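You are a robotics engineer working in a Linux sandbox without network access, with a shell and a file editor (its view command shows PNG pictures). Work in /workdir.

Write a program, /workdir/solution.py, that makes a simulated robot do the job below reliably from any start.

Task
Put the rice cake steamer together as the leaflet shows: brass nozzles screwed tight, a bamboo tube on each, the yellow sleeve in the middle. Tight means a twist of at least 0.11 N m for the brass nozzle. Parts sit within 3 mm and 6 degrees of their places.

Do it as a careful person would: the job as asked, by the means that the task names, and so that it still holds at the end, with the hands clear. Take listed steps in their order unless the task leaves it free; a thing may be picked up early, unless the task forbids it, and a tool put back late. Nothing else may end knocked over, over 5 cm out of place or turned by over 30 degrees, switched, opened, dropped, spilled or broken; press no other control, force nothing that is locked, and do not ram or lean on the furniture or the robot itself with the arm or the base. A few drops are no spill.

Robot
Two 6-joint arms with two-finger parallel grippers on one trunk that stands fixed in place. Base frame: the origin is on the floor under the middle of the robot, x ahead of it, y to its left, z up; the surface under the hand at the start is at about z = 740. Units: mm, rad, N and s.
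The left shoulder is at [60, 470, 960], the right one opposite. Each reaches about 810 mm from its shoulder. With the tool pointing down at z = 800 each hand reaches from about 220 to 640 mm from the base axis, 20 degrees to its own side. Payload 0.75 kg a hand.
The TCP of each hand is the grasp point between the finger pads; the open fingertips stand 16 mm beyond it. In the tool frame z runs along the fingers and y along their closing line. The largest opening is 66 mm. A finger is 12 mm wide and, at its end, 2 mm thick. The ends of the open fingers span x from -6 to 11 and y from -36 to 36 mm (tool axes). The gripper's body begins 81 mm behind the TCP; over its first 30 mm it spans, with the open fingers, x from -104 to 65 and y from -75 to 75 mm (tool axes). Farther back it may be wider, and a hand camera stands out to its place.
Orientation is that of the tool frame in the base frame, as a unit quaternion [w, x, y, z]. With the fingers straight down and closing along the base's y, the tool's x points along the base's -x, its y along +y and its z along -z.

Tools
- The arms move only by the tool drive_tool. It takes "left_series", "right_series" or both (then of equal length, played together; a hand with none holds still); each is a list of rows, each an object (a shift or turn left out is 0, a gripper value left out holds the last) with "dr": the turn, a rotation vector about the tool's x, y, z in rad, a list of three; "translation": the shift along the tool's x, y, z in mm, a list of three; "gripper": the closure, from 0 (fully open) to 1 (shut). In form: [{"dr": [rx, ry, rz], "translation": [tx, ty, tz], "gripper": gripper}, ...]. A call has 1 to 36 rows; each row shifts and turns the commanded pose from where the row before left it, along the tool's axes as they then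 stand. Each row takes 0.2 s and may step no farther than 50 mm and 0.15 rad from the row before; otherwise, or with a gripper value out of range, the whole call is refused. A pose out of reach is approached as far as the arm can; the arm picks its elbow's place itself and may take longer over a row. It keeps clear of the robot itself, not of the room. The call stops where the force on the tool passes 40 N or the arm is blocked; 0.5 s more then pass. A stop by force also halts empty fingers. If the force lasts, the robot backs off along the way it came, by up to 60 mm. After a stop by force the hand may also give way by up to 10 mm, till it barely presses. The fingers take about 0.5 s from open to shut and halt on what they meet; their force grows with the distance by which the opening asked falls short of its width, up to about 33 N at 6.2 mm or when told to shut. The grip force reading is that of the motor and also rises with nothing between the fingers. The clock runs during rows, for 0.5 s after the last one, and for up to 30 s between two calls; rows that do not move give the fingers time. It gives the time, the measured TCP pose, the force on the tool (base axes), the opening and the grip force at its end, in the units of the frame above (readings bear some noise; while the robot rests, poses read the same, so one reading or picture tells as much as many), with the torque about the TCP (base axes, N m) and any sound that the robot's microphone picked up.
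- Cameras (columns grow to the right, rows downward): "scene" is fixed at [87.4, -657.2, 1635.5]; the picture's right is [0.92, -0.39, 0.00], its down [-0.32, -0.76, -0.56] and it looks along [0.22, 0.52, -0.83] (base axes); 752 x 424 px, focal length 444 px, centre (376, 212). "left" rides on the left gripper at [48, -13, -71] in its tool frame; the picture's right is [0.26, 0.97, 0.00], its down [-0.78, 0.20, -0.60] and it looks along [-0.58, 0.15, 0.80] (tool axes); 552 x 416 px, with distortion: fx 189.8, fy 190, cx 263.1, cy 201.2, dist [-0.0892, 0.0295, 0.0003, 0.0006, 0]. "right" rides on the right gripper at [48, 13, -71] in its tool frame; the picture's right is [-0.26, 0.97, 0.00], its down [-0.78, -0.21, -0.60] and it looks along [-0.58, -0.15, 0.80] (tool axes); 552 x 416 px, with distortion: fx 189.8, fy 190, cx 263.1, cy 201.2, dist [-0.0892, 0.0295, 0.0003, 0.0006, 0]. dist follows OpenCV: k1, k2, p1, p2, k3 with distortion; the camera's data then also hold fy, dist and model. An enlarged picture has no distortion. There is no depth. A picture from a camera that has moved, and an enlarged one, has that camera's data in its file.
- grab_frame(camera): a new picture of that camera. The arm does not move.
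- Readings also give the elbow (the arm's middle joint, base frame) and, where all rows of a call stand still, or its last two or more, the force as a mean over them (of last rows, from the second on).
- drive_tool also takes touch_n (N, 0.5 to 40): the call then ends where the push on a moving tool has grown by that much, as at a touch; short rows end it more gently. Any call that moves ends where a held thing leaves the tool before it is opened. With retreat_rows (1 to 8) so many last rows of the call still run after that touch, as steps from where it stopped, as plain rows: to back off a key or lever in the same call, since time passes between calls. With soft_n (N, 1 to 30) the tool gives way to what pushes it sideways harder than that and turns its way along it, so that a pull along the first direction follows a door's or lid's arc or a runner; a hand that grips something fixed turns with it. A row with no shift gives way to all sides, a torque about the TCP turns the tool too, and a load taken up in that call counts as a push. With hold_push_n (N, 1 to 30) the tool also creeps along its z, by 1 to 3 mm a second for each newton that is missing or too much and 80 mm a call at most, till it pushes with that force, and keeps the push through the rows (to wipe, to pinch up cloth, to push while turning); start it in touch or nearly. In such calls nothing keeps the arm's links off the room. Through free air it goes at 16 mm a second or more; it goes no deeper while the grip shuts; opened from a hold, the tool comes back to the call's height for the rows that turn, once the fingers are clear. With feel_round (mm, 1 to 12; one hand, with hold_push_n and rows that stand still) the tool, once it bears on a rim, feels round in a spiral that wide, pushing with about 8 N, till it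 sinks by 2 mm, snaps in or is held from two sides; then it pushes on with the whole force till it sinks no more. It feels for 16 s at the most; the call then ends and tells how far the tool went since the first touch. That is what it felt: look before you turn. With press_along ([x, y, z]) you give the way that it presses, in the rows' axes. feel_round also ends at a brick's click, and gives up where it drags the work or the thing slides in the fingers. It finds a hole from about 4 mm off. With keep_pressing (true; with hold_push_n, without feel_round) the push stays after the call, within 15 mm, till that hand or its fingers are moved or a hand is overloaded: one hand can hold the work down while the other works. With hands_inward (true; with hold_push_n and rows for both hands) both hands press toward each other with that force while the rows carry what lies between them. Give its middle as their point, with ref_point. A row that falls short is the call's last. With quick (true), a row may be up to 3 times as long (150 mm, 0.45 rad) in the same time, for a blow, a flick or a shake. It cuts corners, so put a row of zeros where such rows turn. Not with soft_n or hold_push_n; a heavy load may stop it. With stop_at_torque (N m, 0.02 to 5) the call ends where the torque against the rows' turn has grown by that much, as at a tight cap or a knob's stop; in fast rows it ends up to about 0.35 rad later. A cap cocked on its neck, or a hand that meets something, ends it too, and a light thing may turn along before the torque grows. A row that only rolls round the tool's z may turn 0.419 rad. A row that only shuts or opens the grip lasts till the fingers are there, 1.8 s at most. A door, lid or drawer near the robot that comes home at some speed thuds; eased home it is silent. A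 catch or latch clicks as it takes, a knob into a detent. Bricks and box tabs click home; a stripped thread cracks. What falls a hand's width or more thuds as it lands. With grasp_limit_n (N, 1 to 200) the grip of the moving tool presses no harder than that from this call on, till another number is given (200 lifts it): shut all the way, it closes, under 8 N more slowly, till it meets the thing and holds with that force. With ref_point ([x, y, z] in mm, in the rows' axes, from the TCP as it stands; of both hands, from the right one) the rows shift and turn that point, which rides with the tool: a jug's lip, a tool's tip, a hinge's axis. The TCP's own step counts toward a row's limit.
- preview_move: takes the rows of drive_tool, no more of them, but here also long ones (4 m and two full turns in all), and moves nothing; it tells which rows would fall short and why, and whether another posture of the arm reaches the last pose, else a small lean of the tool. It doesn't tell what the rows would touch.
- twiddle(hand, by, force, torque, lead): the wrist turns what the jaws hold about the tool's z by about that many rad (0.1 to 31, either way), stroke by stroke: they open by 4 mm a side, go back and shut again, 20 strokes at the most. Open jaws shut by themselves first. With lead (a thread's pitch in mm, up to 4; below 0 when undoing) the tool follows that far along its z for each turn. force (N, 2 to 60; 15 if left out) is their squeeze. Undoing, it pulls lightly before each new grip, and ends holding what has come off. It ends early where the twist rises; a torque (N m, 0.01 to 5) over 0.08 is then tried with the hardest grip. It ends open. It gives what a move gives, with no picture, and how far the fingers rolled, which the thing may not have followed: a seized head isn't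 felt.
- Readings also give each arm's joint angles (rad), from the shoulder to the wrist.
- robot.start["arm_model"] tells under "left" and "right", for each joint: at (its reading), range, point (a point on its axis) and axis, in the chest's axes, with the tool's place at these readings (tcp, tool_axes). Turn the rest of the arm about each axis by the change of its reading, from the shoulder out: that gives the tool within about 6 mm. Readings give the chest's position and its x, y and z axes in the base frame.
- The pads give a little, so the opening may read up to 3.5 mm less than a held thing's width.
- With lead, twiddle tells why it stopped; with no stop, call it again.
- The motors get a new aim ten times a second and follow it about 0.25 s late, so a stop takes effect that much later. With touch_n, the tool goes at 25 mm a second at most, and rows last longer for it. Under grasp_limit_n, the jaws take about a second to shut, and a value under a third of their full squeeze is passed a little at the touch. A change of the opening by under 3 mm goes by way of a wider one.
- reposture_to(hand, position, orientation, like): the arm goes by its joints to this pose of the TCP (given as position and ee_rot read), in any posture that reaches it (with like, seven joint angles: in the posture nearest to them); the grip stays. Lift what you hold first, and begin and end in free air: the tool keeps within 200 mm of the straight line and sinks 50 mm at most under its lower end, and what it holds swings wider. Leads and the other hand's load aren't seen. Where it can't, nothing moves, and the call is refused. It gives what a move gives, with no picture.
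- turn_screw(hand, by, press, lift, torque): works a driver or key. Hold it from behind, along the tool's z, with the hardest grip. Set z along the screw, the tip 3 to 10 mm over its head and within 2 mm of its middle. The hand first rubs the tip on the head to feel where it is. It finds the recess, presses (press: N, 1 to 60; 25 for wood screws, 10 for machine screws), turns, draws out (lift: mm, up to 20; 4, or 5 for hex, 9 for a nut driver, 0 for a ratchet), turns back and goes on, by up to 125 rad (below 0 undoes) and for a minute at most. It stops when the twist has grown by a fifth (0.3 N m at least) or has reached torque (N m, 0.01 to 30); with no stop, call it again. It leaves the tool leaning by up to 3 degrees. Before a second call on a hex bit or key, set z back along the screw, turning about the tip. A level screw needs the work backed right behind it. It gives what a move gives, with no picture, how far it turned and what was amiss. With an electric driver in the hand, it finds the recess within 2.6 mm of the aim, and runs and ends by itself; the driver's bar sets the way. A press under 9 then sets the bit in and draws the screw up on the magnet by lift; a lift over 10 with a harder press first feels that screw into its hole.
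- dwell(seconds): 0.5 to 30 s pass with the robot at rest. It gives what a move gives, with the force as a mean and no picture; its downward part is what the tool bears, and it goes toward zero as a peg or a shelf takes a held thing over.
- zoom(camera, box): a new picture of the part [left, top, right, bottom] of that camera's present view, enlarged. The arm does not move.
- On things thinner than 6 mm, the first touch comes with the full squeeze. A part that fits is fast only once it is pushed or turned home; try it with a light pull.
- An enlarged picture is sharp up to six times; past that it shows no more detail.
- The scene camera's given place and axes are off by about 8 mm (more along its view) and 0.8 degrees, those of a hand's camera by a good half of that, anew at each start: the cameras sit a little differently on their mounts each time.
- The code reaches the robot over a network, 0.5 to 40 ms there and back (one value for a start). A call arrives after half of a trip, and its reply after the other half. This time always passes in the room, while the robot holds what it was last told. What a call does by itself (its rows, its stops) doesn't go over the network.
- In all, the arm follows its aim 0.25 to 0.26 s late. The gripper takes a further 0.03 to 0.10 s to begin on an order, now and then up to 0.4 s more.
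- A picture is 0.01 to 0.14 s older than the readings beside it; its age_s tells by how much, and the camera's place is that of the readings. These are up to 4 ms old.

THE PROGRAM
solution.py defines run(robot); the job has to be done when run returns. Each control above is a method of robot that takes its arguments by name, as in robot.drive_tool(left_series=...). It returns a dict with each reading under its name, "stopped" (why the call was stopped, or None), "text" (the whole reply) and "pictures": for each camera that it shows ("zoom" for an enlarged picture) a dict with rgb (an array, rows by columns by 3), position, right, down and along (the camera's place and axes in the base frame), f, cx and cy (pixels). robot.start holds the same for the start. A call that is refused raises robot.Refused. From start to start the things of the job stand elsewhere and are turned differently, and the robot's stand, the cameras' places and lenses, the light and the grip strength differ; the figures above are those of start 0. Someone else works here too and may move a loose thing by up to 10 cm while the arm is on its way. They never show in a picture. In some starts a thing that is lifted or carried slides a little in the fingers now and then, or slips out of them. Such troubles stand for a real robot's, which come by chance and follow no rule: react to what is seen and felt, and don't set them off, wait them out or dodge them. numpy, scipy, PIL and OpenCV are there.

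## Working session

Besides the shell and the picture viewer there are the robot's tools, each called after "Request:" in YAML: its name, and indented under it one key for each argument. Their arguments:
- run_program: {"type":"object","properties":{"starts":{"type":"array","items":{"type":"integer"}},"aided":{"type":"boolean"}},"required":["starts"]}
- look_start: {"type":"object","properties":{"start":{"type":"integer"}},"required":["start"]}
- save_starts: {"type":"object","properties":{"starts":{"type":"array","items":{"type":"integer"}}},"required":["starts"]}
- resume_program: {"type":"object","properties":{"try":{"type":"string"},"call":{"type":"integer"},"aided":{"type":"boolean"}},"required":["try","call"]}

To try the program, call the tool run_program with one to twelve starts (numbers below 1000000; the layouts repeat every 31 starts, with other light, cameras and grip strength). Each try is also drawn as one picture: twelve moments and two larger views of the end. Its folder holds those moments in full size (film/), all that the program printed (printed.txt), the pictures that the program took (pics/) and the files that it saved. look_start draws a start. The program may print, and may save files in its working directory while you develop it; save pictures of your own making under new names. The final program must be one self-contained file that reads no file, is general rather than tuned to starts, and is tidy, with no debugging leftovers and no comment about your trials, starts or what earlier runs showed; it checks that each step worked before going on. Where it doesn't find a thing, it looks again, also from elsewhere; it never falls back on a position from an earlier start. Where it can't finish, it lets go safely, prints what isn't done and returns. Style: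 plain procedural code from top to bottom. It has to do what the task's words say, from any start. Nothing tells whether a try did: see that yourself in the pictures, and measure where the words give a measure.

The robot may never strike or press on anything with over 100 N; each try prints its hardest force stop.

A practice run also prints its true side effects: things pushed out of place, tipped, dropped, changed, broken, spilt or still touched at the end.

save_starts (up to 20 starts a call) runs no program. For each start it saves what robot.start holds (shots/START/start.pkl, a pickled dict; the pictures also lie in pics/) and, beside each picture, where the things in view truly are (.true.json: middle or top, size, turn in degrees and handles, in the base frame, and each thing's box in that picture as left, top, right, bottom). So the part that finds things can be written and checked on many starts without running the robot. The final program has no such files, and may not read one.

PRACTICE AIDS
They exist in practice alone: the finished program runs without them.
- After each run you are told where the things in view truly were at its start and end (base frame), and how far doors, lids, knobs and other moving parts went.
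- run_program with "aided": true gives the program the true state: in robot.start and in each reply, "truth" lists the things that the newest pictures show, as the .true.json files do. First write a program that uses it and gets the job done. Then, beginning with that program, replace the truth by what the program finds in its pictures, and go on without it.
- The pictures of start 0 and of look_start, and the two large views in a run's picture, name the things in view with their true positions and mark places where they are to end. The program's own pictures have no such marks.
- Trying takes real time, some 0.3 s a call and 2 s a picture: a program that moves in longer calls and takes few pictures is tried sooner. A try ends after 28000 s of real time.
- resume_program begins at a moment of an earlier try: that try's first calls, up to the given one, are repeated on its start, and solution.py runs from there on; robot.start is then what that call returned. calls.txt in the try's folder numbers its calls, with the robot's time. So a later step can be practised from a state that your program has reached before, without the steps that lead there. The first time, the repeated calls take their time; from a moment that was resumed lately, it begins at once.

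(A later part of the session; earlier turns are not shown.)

```bash
cd /workdir && cat src/c_see.py src/d_calib.py
```

```text
# ---------------------------------------------------------------- pictures, outlines and fits

def make_view(picture, camera, width):
    """A picture with its camera's true pose and its colour gradients."""
    rgb = picture["rgb"]
    soft = np.log(cv2.GaussianBlur(rgb.astype(np.float32), (0, 0), 0.8) + 30)
    gx, gy = (cv2.Sobel(soft, cv2.CV_32F, a, 1 - a, scale=2500).astype(np.int16) for a in (1, 0))
    k1, k2, p1, p2 = np.array(picture.get("dist", np.zeros(5)), float)[:4]
    grain = np.percentile(length(gx[::3, ::3]), 30)
    return Bag(rgb=rgb, gx=gx, gy=gy, width=width, camera=camera, lens=(k1, k2, p1, p2),
               f=np.array([picture["f"], picture.get("fy", picture["f"])]),
               centre=np.array([picture["cx"], picture["cy"]]), faint=max(240, 3.5 * grain),
               usable=np.ones(rgb.shape[:2], bool))


def project(view, points):
    """Pixels and depths of points. What lies outside of the lens's field gets a pixel off the picture."""
    v = (points - place(view.camera)) @ view.camera[:3, :3]
    depth = np.maximum(v[..., 2], 1e-3)
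    x, y = np.clip(v[..., 0] / depth, -2.3, 2.3), np.clip(v[..., 1] / depth, -2.3, 2.3)
    k1, k2, p1, p2 = view.lens
    r = x * x + y * y
    bulge = 1 + r * (k1 + k2 * r)
    pixels = np.stack([x * bulge + 2 * p1 * x * y + p2 * (r + 2 * x * x),
                       y * bulge + p1 * (r + 2 * y * y) + 2 * p2 * x * y], -1)
    return pixels * view.f + view.centre, depth


def lookup(image, pixels, outside=0):
    u, v = np.rint(pixels[..., 0]).astype(int), np.rint(pixels[..., 1]).astype(int)
    inside = (u >= 2) & (v >= 2) & (u < image.shape[1] - 2) & (v < image.shape[0] - 2)
    values = image[np.where(inside, v, 0), np.where(inside, u, 0)]
    values[~inside] = outside
    return values


def loop(half_x, half_y, radius, z, x=0.0, y=0.0, spacing=2.5):
    """Points and tangents round a level rectangle with round corners."""
    a = np.linspace(0, 2 * np.pi, max(24, 4 * int(np.pi * radius / spacing / 2)), endpoint=False) + 0.01
    c, s = np.cos(a), np.sin(a)
    parts = [np.c_[x + np.sign(c) * (half_x - radius) + radius * c,
                   y + np.sign(s) * (half_y - radius) + radius * s, z + 0 * a, -s, c, 0 * a]]
    for sign in (1, -1):
        if half_x > radius:
            parts.append(stroke([x - half_x + radius, y + sign * half_y, z], [x + half_x - radius, y + sign * half_y, z], 4))
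        if half_y > radius:
            parts.append(stroke([x + sign * half_x, y - half_y + radius, z], [x + sign * half_x, y + half_y - radius, z], 4))
    return np.vstack(parts)


def ring(radius, z, x=0.0, y=0.0):
    return loop(radius, radius, radius, z, x, y)


def stroke(a, b, spacing=2.5):
    a, b = np.array(a, float), np.array(b, float)
    n = max(2, int(length(b - a) / spacing))
    return np.c_[a + (b - a) * ((np.arange(n)[:, None] + 0.5) / n), np.tile(unit(b - a), (n, 1))]


def shape(lines=(), rods=(), blocks=(), slabs=()):
    """Edges (lines), upright cylinders (x, y, radius, foot, top) and boxes (low, high corner).

    Rods and blocks show their silhouettes and hide what is behind them; slabs only hide."""
    return Bag(lines=list(lines), rods=list(rods), blocks=list(blocks), slabs=list(slabs))


def inside(form, points):
    """Which points lie in the form's solids."""
    out = np.zeros(len(points), bool)
    for low, high in form.blocks + form.slabs:
        out |= ((points > low) & (points < high)).all(1)
    for x, y, radius, foot, top in form.rods:
        out |= (length(points[:, :2] - [x, y]) < radius) & (points[:, 2] > foot) & (points[:, 2] < top)
    return out


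def hidden(form, eye, points):
    """Which points the form's solids hide from the eye; all in the form's frame."""
    d = points - eye
    d = np.where(np.abs(d) < 1e-9, 1e-9, d)
    out = np.zeros(len(points), bool)
    for low, high in form.blocks + form.slabs:
        a, b = (np.add(low, 0.3) - eye) / d, (np.subtract(high, 0.3) - eye) / d
        near, far = np.minimum(a, b).max(1), np.maximum(a, b).min(1)
        out |= (near < far) & (near < 1) & (far > 0)
    for x, y, radius, foot, top in form.rods:
        e = eye[:2] - [x, y]
        flat = (d[:, :2] ** 2).sum(1)
        mid = -(d[:, :2] @ e) / flat
        half = np.sqrt(np.maximum(mid**2 - (e @ e - (radius - 0.3) ** 2) / flat, 0))
        a, b = (foot + 0.3 - eye[2]) / d[:, 2], (top - 0.3 - eye[2]) / d[:, 2]
        near, far = np.maximum(mid - half, np.minimum(a, b)), np.minimum(mid + half, np.maximum(a, b))
        out |= (near < far) & (near < 1) & (far > 0)
    return out


def outline(form, eye):
    """Points and tangents of the edges that an eye sees; all in the form's frame."""
    parts = list(form.lines)
    for x, y, radius, foot, top in form.rods:
        e = eye[:2] - [x, y]
        if length(e) > radius + 1:
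            for sign in (1, -1):
                a = np.arctan2(e[1], e[0]) + sign * np.arccos(radius / length(e))
                p = [x + radius * np.cos(a), y + radius * np.sin(a)]
                parts.append(stroke([*p, foot], [*p, top], 3.5))
    for low, high in form.blocks:
        faces = [(low, np.less(eye, low)), (high, np.greater(eye, high))]
        for k in range(3):
            i, j = (k + 1) % 3, (k + 2) % 3
            for at_i, shows_i in faces:
                for at_j, shows_j in faces:
                    if shows_i[i] != shows_j[j]:
                        a, b = np.zeros(3), np.zeros(3)
                        a[[i, j, k]], b[[i, j, k]] = (at_i[i], at_j[j], low[k] + 1), (at_i[i], at_j[j], high[k] - 1)
                        parts.append(stroke(a, b))
    edges = np.vstack(parts)
    return edges[~hidden(form, eye, edges[:, :3])]


def visible_edges(view, form, T, others):
    eye = place(view.camera)
    edges = outline(form, apply(inverse(T), eye))
    points, tangents = apply(T, edges[:, :3]), edges[:, 3:] @ T[:3, :3].T
    shown = lookup(view.usable, project(view, points)[0], False)
    for other in others:
        back = inverse(other.pose)
        shown &= ~hidden(other.form, apply(back, eye), apply(back, points))
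    return points[shown], tangents[shown]


def match_edges(view, points, tangents, reach):
    """For each point: how far the picture's edge lies beside it (mm), how clear it is, and
    how that distance changes as the point moves."""
    pixels, depth = project(view, points)
    slope = np.stack([project(view, points + 0.1 * e)[0] - pixels for e in np.eye(3)], -1) / 0.1
    along = unit(np.einsum("nij,nj->ni", slope, tangents) + 1e-9)
    across = np.c_[-along[:, 1], along[:, 0]]
    pull = np.einsum("ni,nij->nj", across, slope)
    scale = length(pull)
    span = np.maximum(reach * scale, 1.6)
    steps = np.arange(-np.ceil(min(span.max(), 60)) - 1, np.ceil(min(span.max(), 60)) + 1.1, 0.7)
    steps -= steps.mean()
    probes = (pixels[:, None] + steps[:, None] * across[:, None]).astype(np.float32)
    gx, gy = (cv2.remap(g, probes, None, cv2.INTER_LINEAR) for g in (view.gx, view.gy))
    a, b = across[:, :1, None], across[:, 1:, None]
    crossing = length(gx * a + gy * b)
    strength = (crossing - 1.5 * length(gy * a - gx * b)) * lookup(view.usable, probes, False)
    left, mid, right = crossing[:, :-2], crossing[:, 1:-1], crossing[:, 2:]
    strength, steps = strength[:, 1:-1], steps[1:-1]
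    peaks = (mid >= left) & (mid > right) & (strength > 0.5 * view.faint)
    clear = strength / (np.abs(strength) + view.faint)
    merit = peaks * clear * np.exp(-0.7 * (steps / span[:, None]) ** 2) * (np.abs(steps) <= span[:, None])
    n, best = np.arange(len(points)), merit.argmax(1)
    fine = 0.35 * (right - left)[n, best] / np.maximum((2 * mid - left - right)[n, best], 1e-9)
    found = merit[n, best] > 0
    return np.where(found, steps[best] + fine, 0) / scale, found * clear[n, best], pull / scale[:, None], scale


def robust_step(found, reach, firm, away):
    """A least-squares step that discounts stray edges, and the share of the edges that match after it.

    found has a row for each edge point: its distance, clearness and scale, and the distance's derivatives."""
    off, clear, scale, J = found[:, 0], found[:, 1], found[:, 2], found[:, 3:]
    spread, step = np.hypot(0.3, 0.4 / scale), np.zeros(len(away))
    for loose in (0.6 * reach, 0.4 * reach, 0.25 * reach, 0.25 * reach):
        w = clear / (1 + ((off - J @ step) / np.maximum(loose, spread)) ** 2) ** 2 / spread**2 / 6
        step = np.linalg.solve(J.T @ (J * w[:, None]) + firm, J.T @ (w * off) - firm @ away)
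    return step, np.mean(clear * np.exp(-0.5 * ((off - J @ step) / (1.3 * spread)) ** 2))


def fit(views, form, T, shift, tilt, reaches, others=()):
    """Move a pose till the form's outline lies on the pictures' edges. Gives it and the share that matches.

    shift (mm) and tilt (degrees) tell how far it may move along and about the base's axes."""
    first, firm, share = T, np.diag(1 / (np.r_[shift, np.radians(tilt)] + 1e-5) ** 2), 0.0
    for reach in reaches:
        found = []
        for view in views:
            points, tangents = visible_edges(view, form, T, others)
            if len(points) >= 15:
                off, clear, pull, scale = match_edges(view, points, tangents, reach)
                found.append(np.c_[off, clear, scale, pull, np.cross(points - place(T), pull)])
        if not found:
            return first, 0.0
        away = np.r_[place(T) - place(first), turn_vector(T[:3, :3] @ first[:3, :3].T)]
        step, share = robust_step(np.vstack(found), reach, firm, away)
        T = frame(turn(step[3:]) @ T[:3, :3], place(T) + step[:3])
    return T, share


def scan(views, form, poses, shifts, step, others=(), count=2):
    """The poses whose outlines lie best on the pictures' edges, each tried at all the shifts (step mm apart)."""
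    scores = np.zeros((len(poses), len(shifts)))
    for view in views:
        doubled = ((view.gx + np.complex64(1j) * view.gy) ** 2).sum(2)
        doubled *= view.usable / (np.abs(doubled) + np.float32(1.5 * view.faint) ** 2)
        blur = np.clip(0.35 * step * view.f[0] / project(view, place(poses[0]))[1], 0.7, 12)
        field = cv2.GaussianBlur(np.dstack([doubled.real, doubled.imag]), (0, 0), blur).view(np.complex64)[..., 0]
        field *= max(1, blur / 2)
        for score, T in zip(scores, poses):
            points, tangents = visible_edges(view, form, T, others)
            few = slice(0, None, len(points) // 70 + 1)
            along = (project(view, points[few] + 0.1 * tangents[few])[0] - project(view, points[few])[0]) @ [1, 1j]
            found = lookup(field, project(view, points[few] + shifts[:, None])[0])
            score -= (found * np.exp(-2j * np.angle(along))).real.sum(1) / (len(along) + 15)
    return [at(shifts[scores[k].argmax()]) @ poses[k] for k in np.argsort(-scores.max(1))[:count]]


# ---------------------------------------------------------------- where the cameras and the hands truly are

# One finger in the tool's axes, y counted from half of the opening: three edges, and solids that cover it.
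FINGER_EDGES = [[(-3.0, 0.3, 13), (-23.05, 6.0, -40)], [(7.9, 3.4, 13.3), (16.54, 22.44, -30)],
                [(-0.3, 0.05, 16), (5.9, 0.2, 16)]]
FINGER_HULLS = [[(-1.8, 0, 16), (7.4, 0.2, 16), (7.4, 2.2, 16), (16.5, 22.4, -30), (19, 7, -45), (-30, 7.5, -56),
                 (-20, 30, -45)],
                [(16.5, 8, -30), (20, 22, -33), (20, 44, -37), (24, 44, -48), (24, 8, -48), (-30, 7.5, -56),
                 (-30, 7, -85), (10, 7, -80), (10, 50, -75)]]
# The likely size of an arm's errors: of its joints, of its camera's place and turn, and of its shoulder's place.
SPREAD = np.r_[np.radians([0.12, 0.25, 0.25, 2.5, 1.5, 3]), [0.4] * 3, np.radians([0.2] * 3), 0.7, 0.7, 1.2]
WITH_FOREARM = np.array([-0.325, -0.1, 0, 0, 0, 0])  # errors that go with an error in the forearm's roll


def given_pose(picture):
    axes = np.array([picture["right"], picture["down"], picture["along"]], float).T
    return frame(Rotation.from_matrix(axes).as_matrix(), picture["position"])


def finger_points(points, side, width):
    return (np.array(points, float) + [0, width / 2, 0]) * [1, side, 1]


def finger_edges(width):
    return [stroke(*finger_points(edge, side, width), 1.5) for side in (1, -1) for edge in FINGER_EDGES]


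def mask_fingers(view, mount):
    seen_from_tool = Bag(**{**vars(view), "camera": mount})
    mask = np.zeros(view.usable.shape, np.uint8)
    for side in (1, -1):
        for hull in FINGER_HULLS:
            corners = finger_points(hull, side, view.width)
            shares = np.linspace(0, 1, 5)[:, None, None, None]
            cloud = (corners + shares * (corners[:, None] - corners)).reshape(-1, 3)
            cv2.fillConvexPoly(mask, cv2.convexHull(np.rint(project(seen_from_tool, cloud)[0]).astype(np.int32)), 1)
    margin = 2 * int(view.f[0] / 70) + 1
    view.usable = cv2.dilate(mask, np.ones((margin, margin), np.uint8)) == 0


def camera_of(hand, angles):
    """The true pose of a hand's camera at these motor angles."""
    return forward(hand, angles + S.arm[hand].offsets) @ S.arm[hand].mount


def hand_view(hand, picture):
    angles = finer(hand, picture["angles"], given_pose(picture) @ inverse(S.arm[hand].given_mount))
    view = make_view(picture, camera_of(hand, angles), picture["width"])
    view.hand, view.angles = hand, angles
    mask_fingers(view, S.arm[hand].mount)
    return view


def snapshot(hand, box=None):
    """A picture of a hand's camera, or of a part of its field, with the arm at rest."""
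    S.reply = S.robot.dwell(seconds=0.5)
    if box is None:
        picture = S.robot.grab_frame(camera=hand)["pictures"][hand]
    else:
        picture = S.robot.zoom(camera=hand, box=[int(side) for side in box])["pictures"]["zoom"]
    return {**picture, "angles": motors(hand), "width": opening(hand), "tool": read_pose(hand)}


def find_mount(hand, pictures):
    """Find the camera's pose on the hand from the open fingers: they alone stay put in all pictures."""
    arm, given = S.arm[hand], np.array([inverse(p["tool"]) @ given_pose(p) for p in pictures])
    arm.given_mount = nominal = frame(Rotation.from_matrix(given[:, :3, :3]).mean().as_matrix(), place(given).mean(0))
    steady = np.percentile(np.array([p["rgb"] for p in pictures]), 70, axis=0).astype(np.uint8)
    view = make_view({**pictures[0], "rgb": steady}, nominal, WIDEST)
    light = cv2.GaussianBlur(np.log(steady.mean(2, dtype=np.float32) + 20), (0, 0), 1.5)
    edges = finger_edges(WIDEST)
    inward = np.vstack([np.tile(d, (len(e), 1)) for e, d in zip(edges, [X, -X, -Z] * 2)])[::2] * 1.5
    points = np.vstack(edges)[::2, :3]
    across = np.arange(-14, 14.1, 1.0)
    best, offset = -np.inf, None
    for along in np.arange(-26, 26.1, 2.0):
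        shifts = grid(across, across, [along])[:, None] @ nominal[:3, :3].T
        outer, inner = (lookup(light, project(view, points + s * inward - shifts)[0]) for s in (-1, 1))
        contrast = (outer - inner).clip(-1, 0.8).mean(1)
        if contrast.max() > best:
            best, offset = contrast.max(), shifts[contrast.argmax(), 0]
    fingers = shape([e - np.r_[place(nominal) + offset, 0, 0, 0] for e in edges])
    T, share = fit([view], fingers, at(place(nominal)), (8, 8, 8), (0.35,) * 3, (3, 2, 1.5, 1, 0.7, 0.7))
    if share < 0.4:
        raise Trouble(f"the {hand} camera doesn't show its fingers clearly")
    arm.mount = arm.rough_mount = at(place(nominal) + offset) @ inverse(T) @ nominal


def rays(view, pixels):
    K = np.array([[view.f[0], 0, view.centre[0]], [0, view.f[1], view.centre[1]], [0, 0, 1]])
    flat = cv2.undistortPointsIter(np.array(pixels, float)[:, None], K, np.array(view.lens), None, None, (3, 40, 1e-9))
    return np.c_[flat[:, 0], np.ones(len(flat))]


def tie_points(views):
    """Spots that show in three or more views: rows of (spot, view, ray in the camera's axes)."""
    sift, matcher, found, root = cv2.SIFT_create(1500, contrastThreshold=0.01), cv2.BFMatcher(), [], {}
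    for view in views:
        free = cv2.erode(view.usable.astype(np.uint8), np.ones((7, 7), np.uint8))
        keys, looks = sift.detectAndCompute(cv2.cvtColor(view.rgb, cv2.COLOR_RGB2GRAY), free)
        looks = np.sqrt(looks / looks.sum(1, keepdims=True))
        found.append((rays(view, [k.pt for k in keys]), looks))

    def leader(key):
        while root.setdefault(key, key) != key:
            key = root[key]
        return key

    for i, a in enumerate(views):
        for j, b in enumerate(views[:i]):
            base = b.camera[:3, 3] - a.camera[:3, 3]
            if np.linalg.norm(base) > 400:
                continue
            pairs = np.array([(m.queryIdx, m.trainIdx) for m, n in matcher.knnMatch(found[i][1], found[j][1], k=2)
                              if m.distance < 0.78 * n.distance], int).reshape(-1, 2)
            u, v = found[i][0][pairs[:, 0]], found[j][0][pairs[:, 1]]
            fair = np.abs((unit(np.cross(base, u @ a.camera[:3, :3].T)) * unit(v @ b.camera[:3, :3].T)).sum(1)) < 0.25
            if fair.sum() < 12:
                continue
            agree = cv2.findEssentialMat(u[fair, :2], v[fair, :2], np.eye(3), cv2.RANSAC, 0.999, 0.9 / a.f[0])[1]
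            if agree is not None and agree.sum() >= 12:
                for m, n in pairs[fair][agree[:, 0] > 0]:
                    root[leader((i, m))] = leader((j, n))
    tracks = {}
    for key in list(root):
        tracks.setdefault(leader(key), []).append(key)
    tracks = [t for t in tracks.values() if len({i for i, _ in t}) == len(t) >= 3]
    return np.array([(k, i, *unit(found[i][0][m])) for k, track in enumerate(tracks) for i, m in track])


def triangulate(ties, cameras, weights):
    """The spots, and for each sighting its miss (rad) and its distance."""
    spot, T = ties[:, 0].astype(int), cameras[ties[:, 1].astype(int)]
    d = np.einsum("nij,nj->ni", T[:, :3, :3], ties[:, 2:])
    A = (np.eye(3) - d[:, :, None] * d[:, None, :]) * weights[:, None, None]
    rows = np.c_[A.reshape(-1, 9), np.einsum("nij,nj->ni", A, T[:, :3, 3])]
    sums = np.stack([np.bincount(spot, column) for column in rows.T], 1)
    spots = np.linalg.solve(sums[:, :9].reshape(-1, 3, 3) + 1e-9 * np.eye(3), sums[:, 9:, None])[..., 0]
    v = spots[spot] - T[:, :3, 3]
    return spots, np.cross(unit(v), d), np.linalg.norm(v, axis=1)


def assume(errors, views):
    """Take these errors, in units of SPREAD, and give the views' cameras.

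    However large the joints' errors are, the TCP reads nearly true over the table in front of its shoulder."""
    for (hand, arm), e in zip(S.arm.items(), errors.reshape(2, -1) * SPREAD):
        arm.offsets, arm.shift, T = e[:6] + e[3] * WITH_FOREARM, 0 * Z, pointing([280, SIDE[hand] * 455, 800])
        arm.shift = e[12:] + place(T - forward(hand, backward(hand, T) + arm.offsets))
        arm.mount = at(e[6:9]) @ arm.rough_mount @ frame(turn(e[9:12]), 0 * Z)
    for view in views:
        view.camera = camera_of(view.hand, view.angles)
    return np.array([view.camera for view in views])


def calibrate(views):
    """Find the errors that make all views agree. Gives the well-seen spots of the room."""
    ties = tie_points(views)
    if len(ties) < 150:
        raise Trouble("the pictures have too little in common to calibrate the arms")
    errors, trust, near = np.zeros(2 * len(SPREAD)), np.ones(len(ties)), 1.0
    for _ in range(14):
        spots, miss, distance = triangulate(ties, assume(errors, views), trust * near)
        miss = length(miss)
        trust, near = 1 / (1 + (miss / max(0.002, 1.5 * np.median(miss))) ** 2), (300 / distance.clip(100, 3000)) ** 2
        r = [(triangulate(ties, assume(errors + 1e-3 * e, views), trust * near)[1] * np.sqrt(trust)[:, None]).ravel()
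             for e in np.vstack([0 * errors, np.eye(len(errors))])]
        J = (np.array(r[1:]) - r[0]).T / 1e-3 / 0.012
        errors -= np.linalg.solve(J.T @ J + np.eye(len(errors)), J.T @ r[0] / 0.012 + errors)
    assume(errors, views)
    return spots[np.bincount(ties[:, 0].astype(int), miss > 0.006) == 0]
```

```bash
cd /workdir && cat src/e_parts.py src/f_find.py
```

```text
# ---------------------------------------------------------------- the things, each from the middle of its foot

TABLE, BOARD, RIM, SKIRT = 740.0, 10.0, 65.0, 8.0
PLATE, STUD_TOP, STUDS, TAB_Y = 12.0, 21.1, (-70.0, 0.0, 70.0), 50.9
DISC_TOP, THREAD = 12.0, 4.5  # a nozzle rests THREAD over the plate before it is screwed down
LID_SEAT = at((RIM - SKIRT) * Z)


def board_form(half_x, half_y, pegs):
    return shape([loop(half_x, half_y, 1, BOARD)], [(x, 44, 8, BOARD, 23) for x in pegs],
                 [([-half_x, half_y - 6, BOARD], [half_x, half_y, 32])], [([-half_x, -half_y, 0], [half_x, half_y, BOARD])])


FORMS = {
    "boiler": shape([loop(115, 55, 8.5, RIM), loop(113, 53, 6.5, RIM)],
                    blocks=[([115, -21.6, 43], [133, 21.6, 48]), ([-133, -21.6, 43], [-115, 21.6, 48])],
                    slabs=[([-115, -55, 0], [115, 55, RIM - 1])]),
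    "lid": shape([loop(116.4, 56.8, 9.5, PLATE)] + [ring(r, STUD_TOP, x) for x in STUDS for r in (4.7, 3.3)],
                 [(x, 0, 5.8, PLATE, STUD_TOP - 2) for x in STUDS],
                 [([-17.4, y - 3.5, PLATE], [17.4, y + 3.5, 29]) for y in (-TAB_Y, TAB_Y)],
                 [([-117.5, -58, SKIRT - 2], [117.5, 58, PLATE])]),
    "nozzle": shape([ring(19.9, 0), ring(19.65, DISC_TOP), ring(9, DISC_TOP), ring(7, 35), ring(3.95, 35)],
                    [(0, 0, 19.9, 0, DISC_TOP - 0.2), (0, 0, 9, DISC_TOP, 31)]),
    "tube": shape([ring(r, z) for r in (13.4, 10.5) for z in (0.3, 109.7)] + [ring(14.4, 53.5), ring(14.4, 56.5)],
                  [(0, 0, 14.1, 0.5, 109.2)]),
    "sleeve": shape([ring(18.2, 0), ring(15, 0), ring(18.2, 55), ring(15, 55)], [(0, 0, 19, 0.5, 54)]),
    "nozzle board": board_form(135, 125, ()),
    "tube board": board_form(110, 110, STUDS),
}
HEIGHT = {"nozzle": 35.0, "tube": 110.0, "sleeve": 55.0}
ROUND_PARTS = [("sleeve", "red"), ("sleeve", "green"), ("sleeve", "yellow")] + 3 * [("tube", "bamboo")] + 3 * [("nozzle", "brass")]


class Thing:
    """stud is the number of the stud that a part has been put on; turned and tight tell how far a nozzle is screwed."""

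    def __init__(self, kind, colour=None):
        self.kind, self.colour, self.form = kind, colour, FORMS[kind]
        self.pose, self.stud, self.turned, self.tight = None, None, 0.0, False

    def __str__(self):
        return f"{self.colour} {self.kind}" if self.colour else self.kind


def solids(form):
    """The corners of the form's convex pieces."""
    pieces = [np.vstack([ring(radius, z, x, y)[:, :3] for z in (foot, top)]) for x, y, radius, foot, top in form.rods]
    return pieces + [grid(*zip(low, high)) for low, high in form.blocks + form.slabs]


def corners(thing):
    return apply(thing.pose, np.vstack(solids(thing.form)))


def thing_cloud(thing):
    points = np.vstack([thing.form.lines[0][::2, :3]] + [piece[::3] for piece in solids(thing.form)])
    return np.vstack([points * [1, 1, share] for share in (0, 0.33, 0.67, 1)])


def middle(thing):
    return corners(thing).mean(0)


def but(thing, things):
    """The other things, as far as their places are known."""
    return [t for t in things if t is not thing and t.pose is not None]


def beside(thing):
    """The things that stay where they are when this one is carried."""
    return [t for t in but(thing, S.things) if thing is not S.lid or t.stud is None]


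def over(thing, points, margin=0.0):
    """Which points lie over a board or over the boiler's body."""
    low, high = thing.form.slabs[0]
    return (np.abs(apply(inverse(thing.pose), points)[..., :2]) < np.add(high[:2], margin)).all(-1)


def level_at(points):
    """The height of the table or board at these points."""
    return TABLE + BOARD * np.any([over(board, points) for board in S.boards], axis=0)


def on_the_table(T):
    return at([*place(T)[:2], TABLE]) @ about(Z, yaw_of(T))


def loose_parts():
    return [t for t in S.things if t.kind in HEIGHT and t.stud is None]


def mounted_parts():
    return [t for t in S.things if t.stud is not None]


def mounted(kind, stud):
    return next((t for t in S.things if t.kind == kind and t.stud == stud), None)


def seat(kind, stud, tight=True):
    """Where a part belongs on the lid."""
    height = DISC_TOP if kind != "nozzle" else 0 if tight else THREAD
    return S.lid.pose @ at([STUDS[stud], 0, PLATE + height])


def follow_lid():
    for thing in mounted_parts():
        thing.pose = seat(thing.kind, thing.stud, thing.tight)


def lid_like(T):
    """The lid's pose, or that with a half turn if it is nearer to T."""
    return min((S.lid.pose, S.lid.pose @ about(Z, np.pi)), key=lambda pose: gap(pose, T)[1])


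def lid_offset():
    """How far the lid's edge is from its place on the boiler."""
    goal, edge = S.boiler.pose @ LID_SEAT, np.array([110 * X, -110 * X, 50 * Y, -50 * Y])
    return np.abs(apply(inverse(goal) @ lid_like(goal), edge) - edge).max()


def lid_lies_on_boiler():
    return bool(over(S.boiler, place(S.lid.pose)))


def join_lid_and_boiler(T):
    """The boiler stands at the place and the turn of T, and the lid sits on it."""
    S.boiler.pose = on_the_table(T)
    S.lid.pose = S.boiler.pose @ LID_SEAT
    follow_lid()


def sits_on(stud, kind, T):
    local = inverse(seat(kind, stud, False)) @ T
    return length(local[:2, 3]) < 6 and -8 < local[2, 3] < (3 if kind == "nozzle" else 9) and tilt_of(local) < 0.15


def note_stud(thing):
    """Note on which stud a part has been seen to sit, if on any."""
    thing.stud = next((stud for stud in range(len(STUDS)) if sits_on(stud, thing.kind, thing.pose)), None)


# ---------------------------------------------------------------- finding the things in many views at once

CELL, LAYER, BORDER, FAINT_FIT, FAIR_FIT = 4.0, 8.0, 50, 0.2, 0.33
NEAREST_MIDDLE = 290  # a flat thing nearer to the robot than this would hang over the table's edge
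MAP_X, MAP_Y = np.arange(0, 961, CELL), np.arange(-820, 861, CELL)
COLOURS = ("wood", "bamboo", "brass", "yellow", "red", "green", "dark")
OTHER_TILTS = {"nozzle": (((11, 21), 45, 0.55), ((90, 119, 180), 24, 0.3)), "sleeve": (((17,), 45, 0.4),), "tube": ()}


def tints(rgb, white):
    """Warmth, redness and brightness, against the grey of the table."""
    r, g, b = np.moveaxis(np.log(rgb + np.float32(5)) - white, -1, 0)
    return (r + g) / 2 - b, r - g, (r + g) / 2


def balance_colours(hand, views):
    """What grey and what wood look like to a hand's camera."""
    points = grid(np.arange(330, 700, 8), np.arange(-450, 600, 8), [TABLE])
    pixels = [(v, project(v, points)[0]) for v in views if v.hand == hand]
    rgb = np.vstack([lookup(v.rgb, u)[lookup(v.usable, u, False)] for v, u in pixels])
    logs = np.log(rgb + np.float32(5))
    grey = logs[np.abs(logs[:, 0] - logs[:, 2]) < 0.35]
    S.arm[hand].white = np.median(grey - grey[:, 1:2], 0) + np.median(grey[:, 1])
    warmth, _, brightness = tints(rgb, S.arm[hand].white)
    S.arm[hand].wood = np.median(warmth[(warmth > 0.25) & (warmth < 0.65) & (brightness > -0.1)])


def colours(hand, rgb):
    """How well pixels match each of COLOURS, from 0 to 1."""
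    warmth, redness, brightness = tints(rgb, S.arm[hand].white)
    warmth = warmth / S.arm[hand].wood

    def band(value, *knees):
        return np.interp(value, knees, (0, 1, 1, 0))

    golden = band(redness, -0.1, 0.03, 0.5, 0.65)
    return np.stack([band(warmth, 0.45, 0.7, 1.35, 1.7) * band(brightness, -0.9, -0.4, 8, 9) * (redness > -0.1),
                     band(warmth, 1.15, 1.4, 2.2, 2.9) * band(redness - 0.11 * warmth, -0.2, -0.1, 0.05, 0.1),
                     band(warmth, 1.4, 2.0, 4.0, 6.0) * golden, band(warmth, 2.2, 2.9, 20, 21) * golden,
                     band(redness, 0.45, 0.65, 8, 9), band(redness, -9, -8, -0.3, -0.15),
                     band(brightness, -9, -8, -1.0, -0.5) * band(warmth, -9, -8, 0.7, 1.4)], -1)


def overlay(views, z, sample):
    """The weighted mean of what the views show in a level plane."""
    points = grid(MAP_X, MAP_Y, [z]).reshape(len(MAP_X), len(MAP_Y), 3)
    total, weights = None, np.full(points.shape[:2] + (1,), 0.05, np.float32)
    for view in views:
        x, y, _ = place(view.camera)
        near = tuple(slice(*np.searchsorted(axis, [c - 360, c + 360])) for axis, c in ((MAP_X, x + 120), (MAP_Y, y)))
        pixels = project(view, points[near])[0].astype(np.float32)
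        weight = lookup(view.usable, pixels, False) * (250 / length(points[near] - place(view.camera)).clip(200)) ** 3
        values = sample(view, pixels) * weight[..., None].astype(np.float32)
        total = np.zeros(points.shape[:2] + values.shape[2:], values.dtype) if total is None else total
        total[near] += values
        weights[near] += weight[..., None]
    return total / weights


def colour_maps(views, top):
    """For each height up to top, in steps of LAYER: how well each of COLOURS shows there."""
    classes = {id(view): (255 * colours(view.hand, view.rgb)).astype(np.uint8) for view in views}
    return np.array([overlay(views, z, lambda view, pixels: lookup(classes[id(view)], pixels)).astype(np.uint8)
                     for z in np.arange(TABLE + LAYER, top, LAYER)])


def shade(painted, colour):
    return painted[..., COLOURS.index(colour)] / np.float32(255)


def edge_map(views, z):
    """The edges in a level plane, as complex numbers with twice the direction across them."""
    def sample(view, pixels):
        fine = cv2.resize(pixels, None, fx=2, fy=2)
        gx, gy = (cv2.remap(g, fine, None, cv2.INTER_LINEAR).astype(np.float32) for g in (view.gx, view.gy))
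        du, dv = np.moveaxis(cv2.Sobel(fine, -1, 0, 1) + np.complex64(1j) * cv2.Sobel(fine, -1, 1, 0), -1, 0)[..., None]
        doubled = ((gx * du + gy * dv) ** 2).sum(2) / (np.abs(du * dv.conj()) + 1e-6)[..., 0]
        doubled /= np.abs(doubled) + np.float32(1.5 * view.faint) ** 2
        return cv2.GaussianBlur(np.dstack([doubled.real, doubled.imag]), (0, 0), 1.4)[::2, ::2]

    return overlay(views, z, sample) @ [1, 1j]


def moved(image, offset):
    """The inner part of a map, as seen from an offset."""
    i, j = BORDER + int(round(offset[0] / CELL)), BORDER + int(round(offset[1] / CELL))
    return image[i:i + len(MAP_X) - 2 * BORDER, j:j + len(MAP_Y) - 2 * BORDER]


def peaks(scores, poses, count, apart):
    """The best scores and poses, given a map of scores for each pose at the origin."""
    scores = np.array(scores, np.float32)
    best, which, found = scores.max(0), scores.argmax(0), []
    x, y = MAP_X[BORDER:-BORDER, None], MAP_Y[None, BORDER:-BORDER]
    for _ in range(count):
        i, j = np.unravel_index(best.argmax(), best.shape)
        found.append((best[i, j], at([x[i, 0], y[0, j], 0]) @ poses[which[i, j]]))
        best[np.hypot(x - x[i, 0], y - y[0, j]) < apart] = -9
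    return found


def best_first(results):
    return sorted(results, key=lambda result: -result[0])


def flat_guesses(views, wood, kind, feet):
    """Poses at which the outer edge of a boiler, a lid or a board shows."""
    rim, found = FORMS[kind].lines[0], []
    rim = rim[np.abs(rim[:, 3:5]).max(1) > 0.99999][::3]
    for foot in feet:
        edges = edge_map(views, foot + rim[0, 2])
        poses, scores = at(foot * Z) @ about(Z, np.radians(np.arange(0, 180, 3))), []
        for T in poses:
            facing = (edges * np.exp(-2j * yaw_of(T))).real.astype(np.float32)
            score = sum(moved(facing, p) * float(ty**2 - tx**2) for p, (tx, ty) in zip(apply(T, rim[:, :3]), rim[:, 3:5]))
            if "board" in kind:
                score += sum(moved(wood, 0.94 * p) - moved(wood, 1.08 * p) for p in apply(T, rim[:, :3]))
            else:
                score -= sum(moved(wood, 0.7 * p) for p in apply(T, rim[:, :3])) / 2
            scores.append(score / len(rim))
        found += peaks(scores, poses, 8, 35)
    return [T for _, T in best_first(found)]


def lid_guesses(painted, count=4):
    """Poses, however tilted, at which the lid's brass studs and dark tabs show on its bare plate."""
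    def shown(layers, points):
        k, i, j = (np.rint((points[..., axis] - low) / step).astype(int).clip(0, size - 1) for axis, low, step, size
                   in zip((2, 0, 1), (TABLE + LAYER, MAP_X[0], MAP_Y[0]), (LAYER, CELL, CELL), layers.shape))
        return layers[k, i, j]

    wood, brass, dark = (shade(painted, colour) for colour in ("wood", "brass", "dark"))
    dots = np.array([layer - 1.5 * cv2.GaussianBlur(layer, (0, 0), 4) for layer in brass])
    dots *= (MAP_X > NEAREST_MIDDLE - 70)[:, None] & (MAP_X < 760)[:, None] & (np.abs(MAP_Y) < 660)
    k, i, j = np.unravel_index(np.argsort(-dots, None)[:1200], dots.shape)
    yaw, pitch, bank = np.radians(grid(range(0, 180, 5), range(-28, 29, 7), range(-60, 61, 10))).T
    turns, found = about(Z, yaw) @ about(Y, pitch) @ about(X, bank) @ at(-(PLATE + 5) * Z), []
    studs, tabs = apply(turns, grid(STUDS, [0], [PLATE + 5])), apply(turns, grid((-10, 10), (-TAB_Y, TAB_Y), [PLATE + 9]))
    plate, filled = apply(turns, grid((-95, -35, 35, 95), (-25, 25), [PLATE + 3])), np.maximum(wood, np.maximum(brass, dark))
    lowest = apply(turns, solids(FORMS["lid"])[-1])[..., 2].min(1)
    for p in np.c_[MAP_X[i], MAP_Y[j], TABLE + LAYER * (k + 1)]:
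        score = shown(dots, studs + p).min(1) + shown(dark, tabs + p).mean(1) / 2 - shown(filled, plate + p).mean(1) / 2
        score -= (p[2] + lowest < TABLE - 8) | (p[2] + lowest > TABLE + RIM + 15)
        found.append((score.max(), at(p) @ turns[score.argmax()]))
    guesses = []
    for _, T in best_first(found):
        if len(guesses) < count and all(length(place(T) - place(other)) > 12 for other in guesses):
            guesses.append(T)
    return guesses


def resting_poses(kind, tilts, yaws):
    """A round part over the origin, tilted and turned, with its lowest point at height 0."""
    poses = np.array([about(Z, np.radians(yaw)) @ about(Y, np.radians(tilt)) @ at(-HEIGHT[kind] / 3 * Z)
                      for tilt in tilts for yaw in (yaws if tilt % 180 else [0])])
    return at(-apply(poses, np.vstack(solids(FORMS[kind])))[..., 2:].min(1) * Z) @ poses


def round_guesses(layers, kind, feet, count):
    """Poses at which a round part is filled with its colour, but not what lies beside it."""
    def rings(grow, beyond):
        return np.vstack([ring(radius + grow, z)[::4, :3] for _, _, radius, foot, top in FORMS[kind].rods
                          for z in np.linspace(foot - beyond, top + beyond, int((top - foot) / 16) + 2)])

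    def mean_at(points):
        heights = np.clip(np.rint((points[:, 2] - TABLE) / LAYER).astype(int) - 1, 0, len(layers) - 1)
        return sum(moved(layers[k], p) for k, p in zip(heights, points)) / len(points)

    found = []
    for foot in feet:
        for tilt in (0,) if kind == "nozzle" else (0, 90):
            poses, scores = at(foot * Z) @ resting_poses(kind, [tilt], range(0, 180, 12)), []
            for T in poses:
                hull = cv2.convexHull(apply(T, np.vstack(solids(FORMS[kind])))[:, :2].astype(np.float32))
                beside = [p for p in apply(T, np.vstack([rings(8, -3), rings(-4, 9)]))
                          if cv2.pointPolygonTest(hull, p[:2].tolist(), True) < -5]
                scores.append(mean_at(apply(T, rings(-4, -3))) - 0.6 * mean_at(np.array(beside)))
            found += peaks(scores, poses, count, 26)
    return best_first(found)


def nearest(views, p, count):
    """The views that show a point best."""
    shown = [v for v in views if lookup(v.usable, project(v, p[None])[0], False)[0]]
    return sorted(shown, key=lambda v: length(place(v.camera) - p))[:count]


def best_fit(views, kind, poses, tilt, others):
    """The share and the pose of the best fit near any of the guessed poses."""
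    views = nearest(views, apply(poses[0], np.vstack(solids(FORMS[kind]))).mean(0), 6 if kind in HEIGHT else 10)
    across = np.arange(-12, 13, 3)
    poses = scan(views, FORMS[kind], poses, grid(across, across, (-8, -4, 0, 4, 8)), 3, others)
    fits = [fit(views, FORMS[kind], T, (4, 4, 4), tilt, (4, 3, 2, 1.5), others) for T in poses]
    return best_first((share, T) for T, share in fits)[0]


def clashes(kind, T, others):
    """Whether a round part would share its place with another thing."""
    core = apply(T, grid((-6, 0, 6), (-6, 0, 6), np.linspace(5, HEIGHT[kind] - 5, 8)))
    return any(inside(o.form, apply(inverse(o.pose), core)).any() for o in others)


def search_flat(views, painted, thing):
    """The shares and poses of the best few fits of a boiler, a lid or a board anywhere on the table."""
    kind, others, results = thing.kind, but(thing, [S.boiler, S.lid] + S.boards), []
    feet = [TABLE] + [TABLE + BOARD] * (kind == "lid") + [TABLE + RIM - SKIRT] * (kind == "lid" and S.table is not None)
    rivals = [place(o.pose) for o in others if ("board" in o.kind) == ("board" in kind)]
    guesses = [T for T in flat_guesses(views, shade(painted, "wood")[0], kind, feet) if T[0, 3] > NEAREST_MIDDLE
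               and all(length(place(T) - p) > 110 or abs(T[2, 3] - p[2]) > 30 for p in rivals)]
    for T in guesses[:3] + (lid_guesses(painted) if kind == "lid" else []):
        if kind == "lid":
            bank, pitch, yaw = grid((0, -0.09, 0.09), (0, -0.06, 0.06), (0, -0.04, 0.04)).T
            poses = T @ about(Z, yaw) @ about(Y, pitch) @ about(X, bank)
        else:
            poses = T @ about(Z, np.radians({"boiler": (0,), "nozzle board": (0, 180)}.get(kind, (0, 90, 180, 270))))
        results.append(best_fit(views, kind, poses, (4, 4, 3) if kind == "lid" else (0, 0, 3), others))
    return results


def find_flat(views, painted, thing):
    """One that was seen before is taken to be where it was, unless it fits clearly better elsewhere."""
    before, results = thing.pose, [(FAINT_FIT, None)]
    if before is not None:
        tilt = (3, 3, 3) if thing is S.lid else (0, 0, 3)
        share, T = best_fit(views, thing.kind, [before], tilt, but(thing, S.things))
        results += [(share + 0.08, T), (FAINT_FIT + 0.08 * (S.lid_on or thing is not S.lid), before)]
    if best_first(results)[0][0] < 0.48:
        results += search_flat(views, painted, thing)
    found = best_first(results)[0][1]
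    if found is None:
        raise Trouble(f"the {thing} isn't found")
    thing.pose = found
    if thing is S.lid and before is not None:
        S.lid.pose = lid_like(before)
        follow_lid()


def fit_round(views, kind, guess, others):
    """A short part may also lean on a board's edge, and a nozzle may lie in several ways."""
    share, T = best_fit(views, kind, [guess], (4, 4, 8 * (tilt_of(guess) > 1)), others)
    for tilts, step, enough in OTHER_TILTS[kind]:
        if share < enough and tilt_of(guess) < 1:
            poses = at(place(guess) - 3 * Z) @ resting_poses(kind, tilts, range(0, 360, step))
            share, T = best_first([(share, T), best_fit(views, kind, poses, (8, 8, 8), others)])[0]
    return share, T


def find_round(views, painted, things, feet, others):
    """Find the loose round parts. The surest guesses take their places first."""
    results, others = [], list(others)
    for kind, colour in dict.fromkeys((t.kind, t.colour) for t in things):
        wanted = [t for t in things if t.colour == colour]
        layers = shade(painted, colour)
        for filled, guess in round_guesses(layers, kind, feet, 3 * len(wanted) + 1):
            if filled < 0.12 or clashes(kind, guess, others):
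                continue
            share, T = fit_round(views, kind, guess, others)
            results.append((share * filled**0.3, share, T, wanted))
            thing = next((t for t in wanted if t.pose is None), None)
            if share > 0.4 and not clashes(kind, T, others):
                thing.pose = T
                others.append(thing)
                if thing is wanted[-1]:
                    break
    for _, share, T, wanted in best_first(results):
        thing = next((t for t in wanted if t.pose is None), None)
        if thing and share > FAINT_FIT and not clashes(thing.kind, T, others):
            thing.pose = T
            others.append(thing)


def confirm(views, thing):
    """Measure a thing where it is believed to be; forget its place if it isn't there."""
    if thing.pose is not None:
        share, T = best_fit(views, thing.kind, [thing.pose], (3, 3, 3), but(thing, S.things))
        thing.pose = T if share > FAIR_FIT else None


def straighten(thing):
    """Let a thing rest exactly on the table or on a board. Tells whether it stands level there."""
    if thing.pose[2, 2] < -0.5 and thing.kind in ("tube", "sleeve"):
        thing.pose = thing.pose @ at(HEIGHT[thing.kind] * Z) @ about(X, np.pi)
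    foot = place(thing.pose)
    levels = [TABLE] if thing in S.boards else level_at(foot + ring(8, 0)[:, :3])
    level = min(levels, key=lambda z: abs(z - foot[2]))
    stands = abs(foot[2] - level) < 15 and tilt_of(thing.pose) < np.radians(9 if thing.kind in HEIGHT else 2)
    if stands:
        x, y, _ = apply(thing.pose, HEIGHT.get(thing.kind, 0) / 2 * Z)
        thing.pose = at([x, y, level]) @ about(Z, yaw_of(thing.pose))
    elif thing.kind in HEIGHT:
        cloud = apply(thing.pose, thing_cloud(thing))
        air = (cloud[:, 2] - level_at(cloud)).min()
        thing.pose = at(-air * Z * (abs(air) < 6)) @ thing.pose
    return stands


def find_things(views):
    """Check the believed places of the loose things, and search for those that aren't there."""
    painted = colour_maps(views, 865 if S.table is None else 930)
    if S.lid_on:
        find_flat(views, painted, S.lid)
        S.lid_on = bool(S.lid.pose[2, 3] > TABLE + RIM / 2)
    if S.lid_on:
        S.boiler.pose = on_the_table(S.lid.pose)
    for thing in S.boards if S.lid_on else [S.boiler, S.lid] + S.boards:
        find_flat(views, painted, thing)
    for thing in loose_parts():
        confirm(views, thing)
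    lost = [t for t in S.things if t.pose is None]
    feet = [TABLE + BOARD / 2] + [TABLE + RIM - SKIRT + PLATE] * S.lid_on
    find_round(views, painted, lost, feet, but(None, S.things))


def find_clutter(spots):
    """Discs that cover what else stands on the table, from the spots of it that the views share."""
    spots = spots[(spots[:, 2] > TABLE + 25) & (spots[:, 2] < TABLE + 450) & (spots[:, 0] > 450)]
    for thing in but(None, S.things + S.boards):
        box, local = np.vstack(solids(thing.form)), apply(inverse(thing.pose), spots)
        spots = spots[((local < box.min(0) - 25) | (local > box.max(0) + 25)).any(1)]
    crowded = (length(spots[:, None] - spots) < 60).sum(1) >= 3
    return [ring(25, z + 25, x, y)[::4, :3] for x, y, z in spots[crowded]]
```

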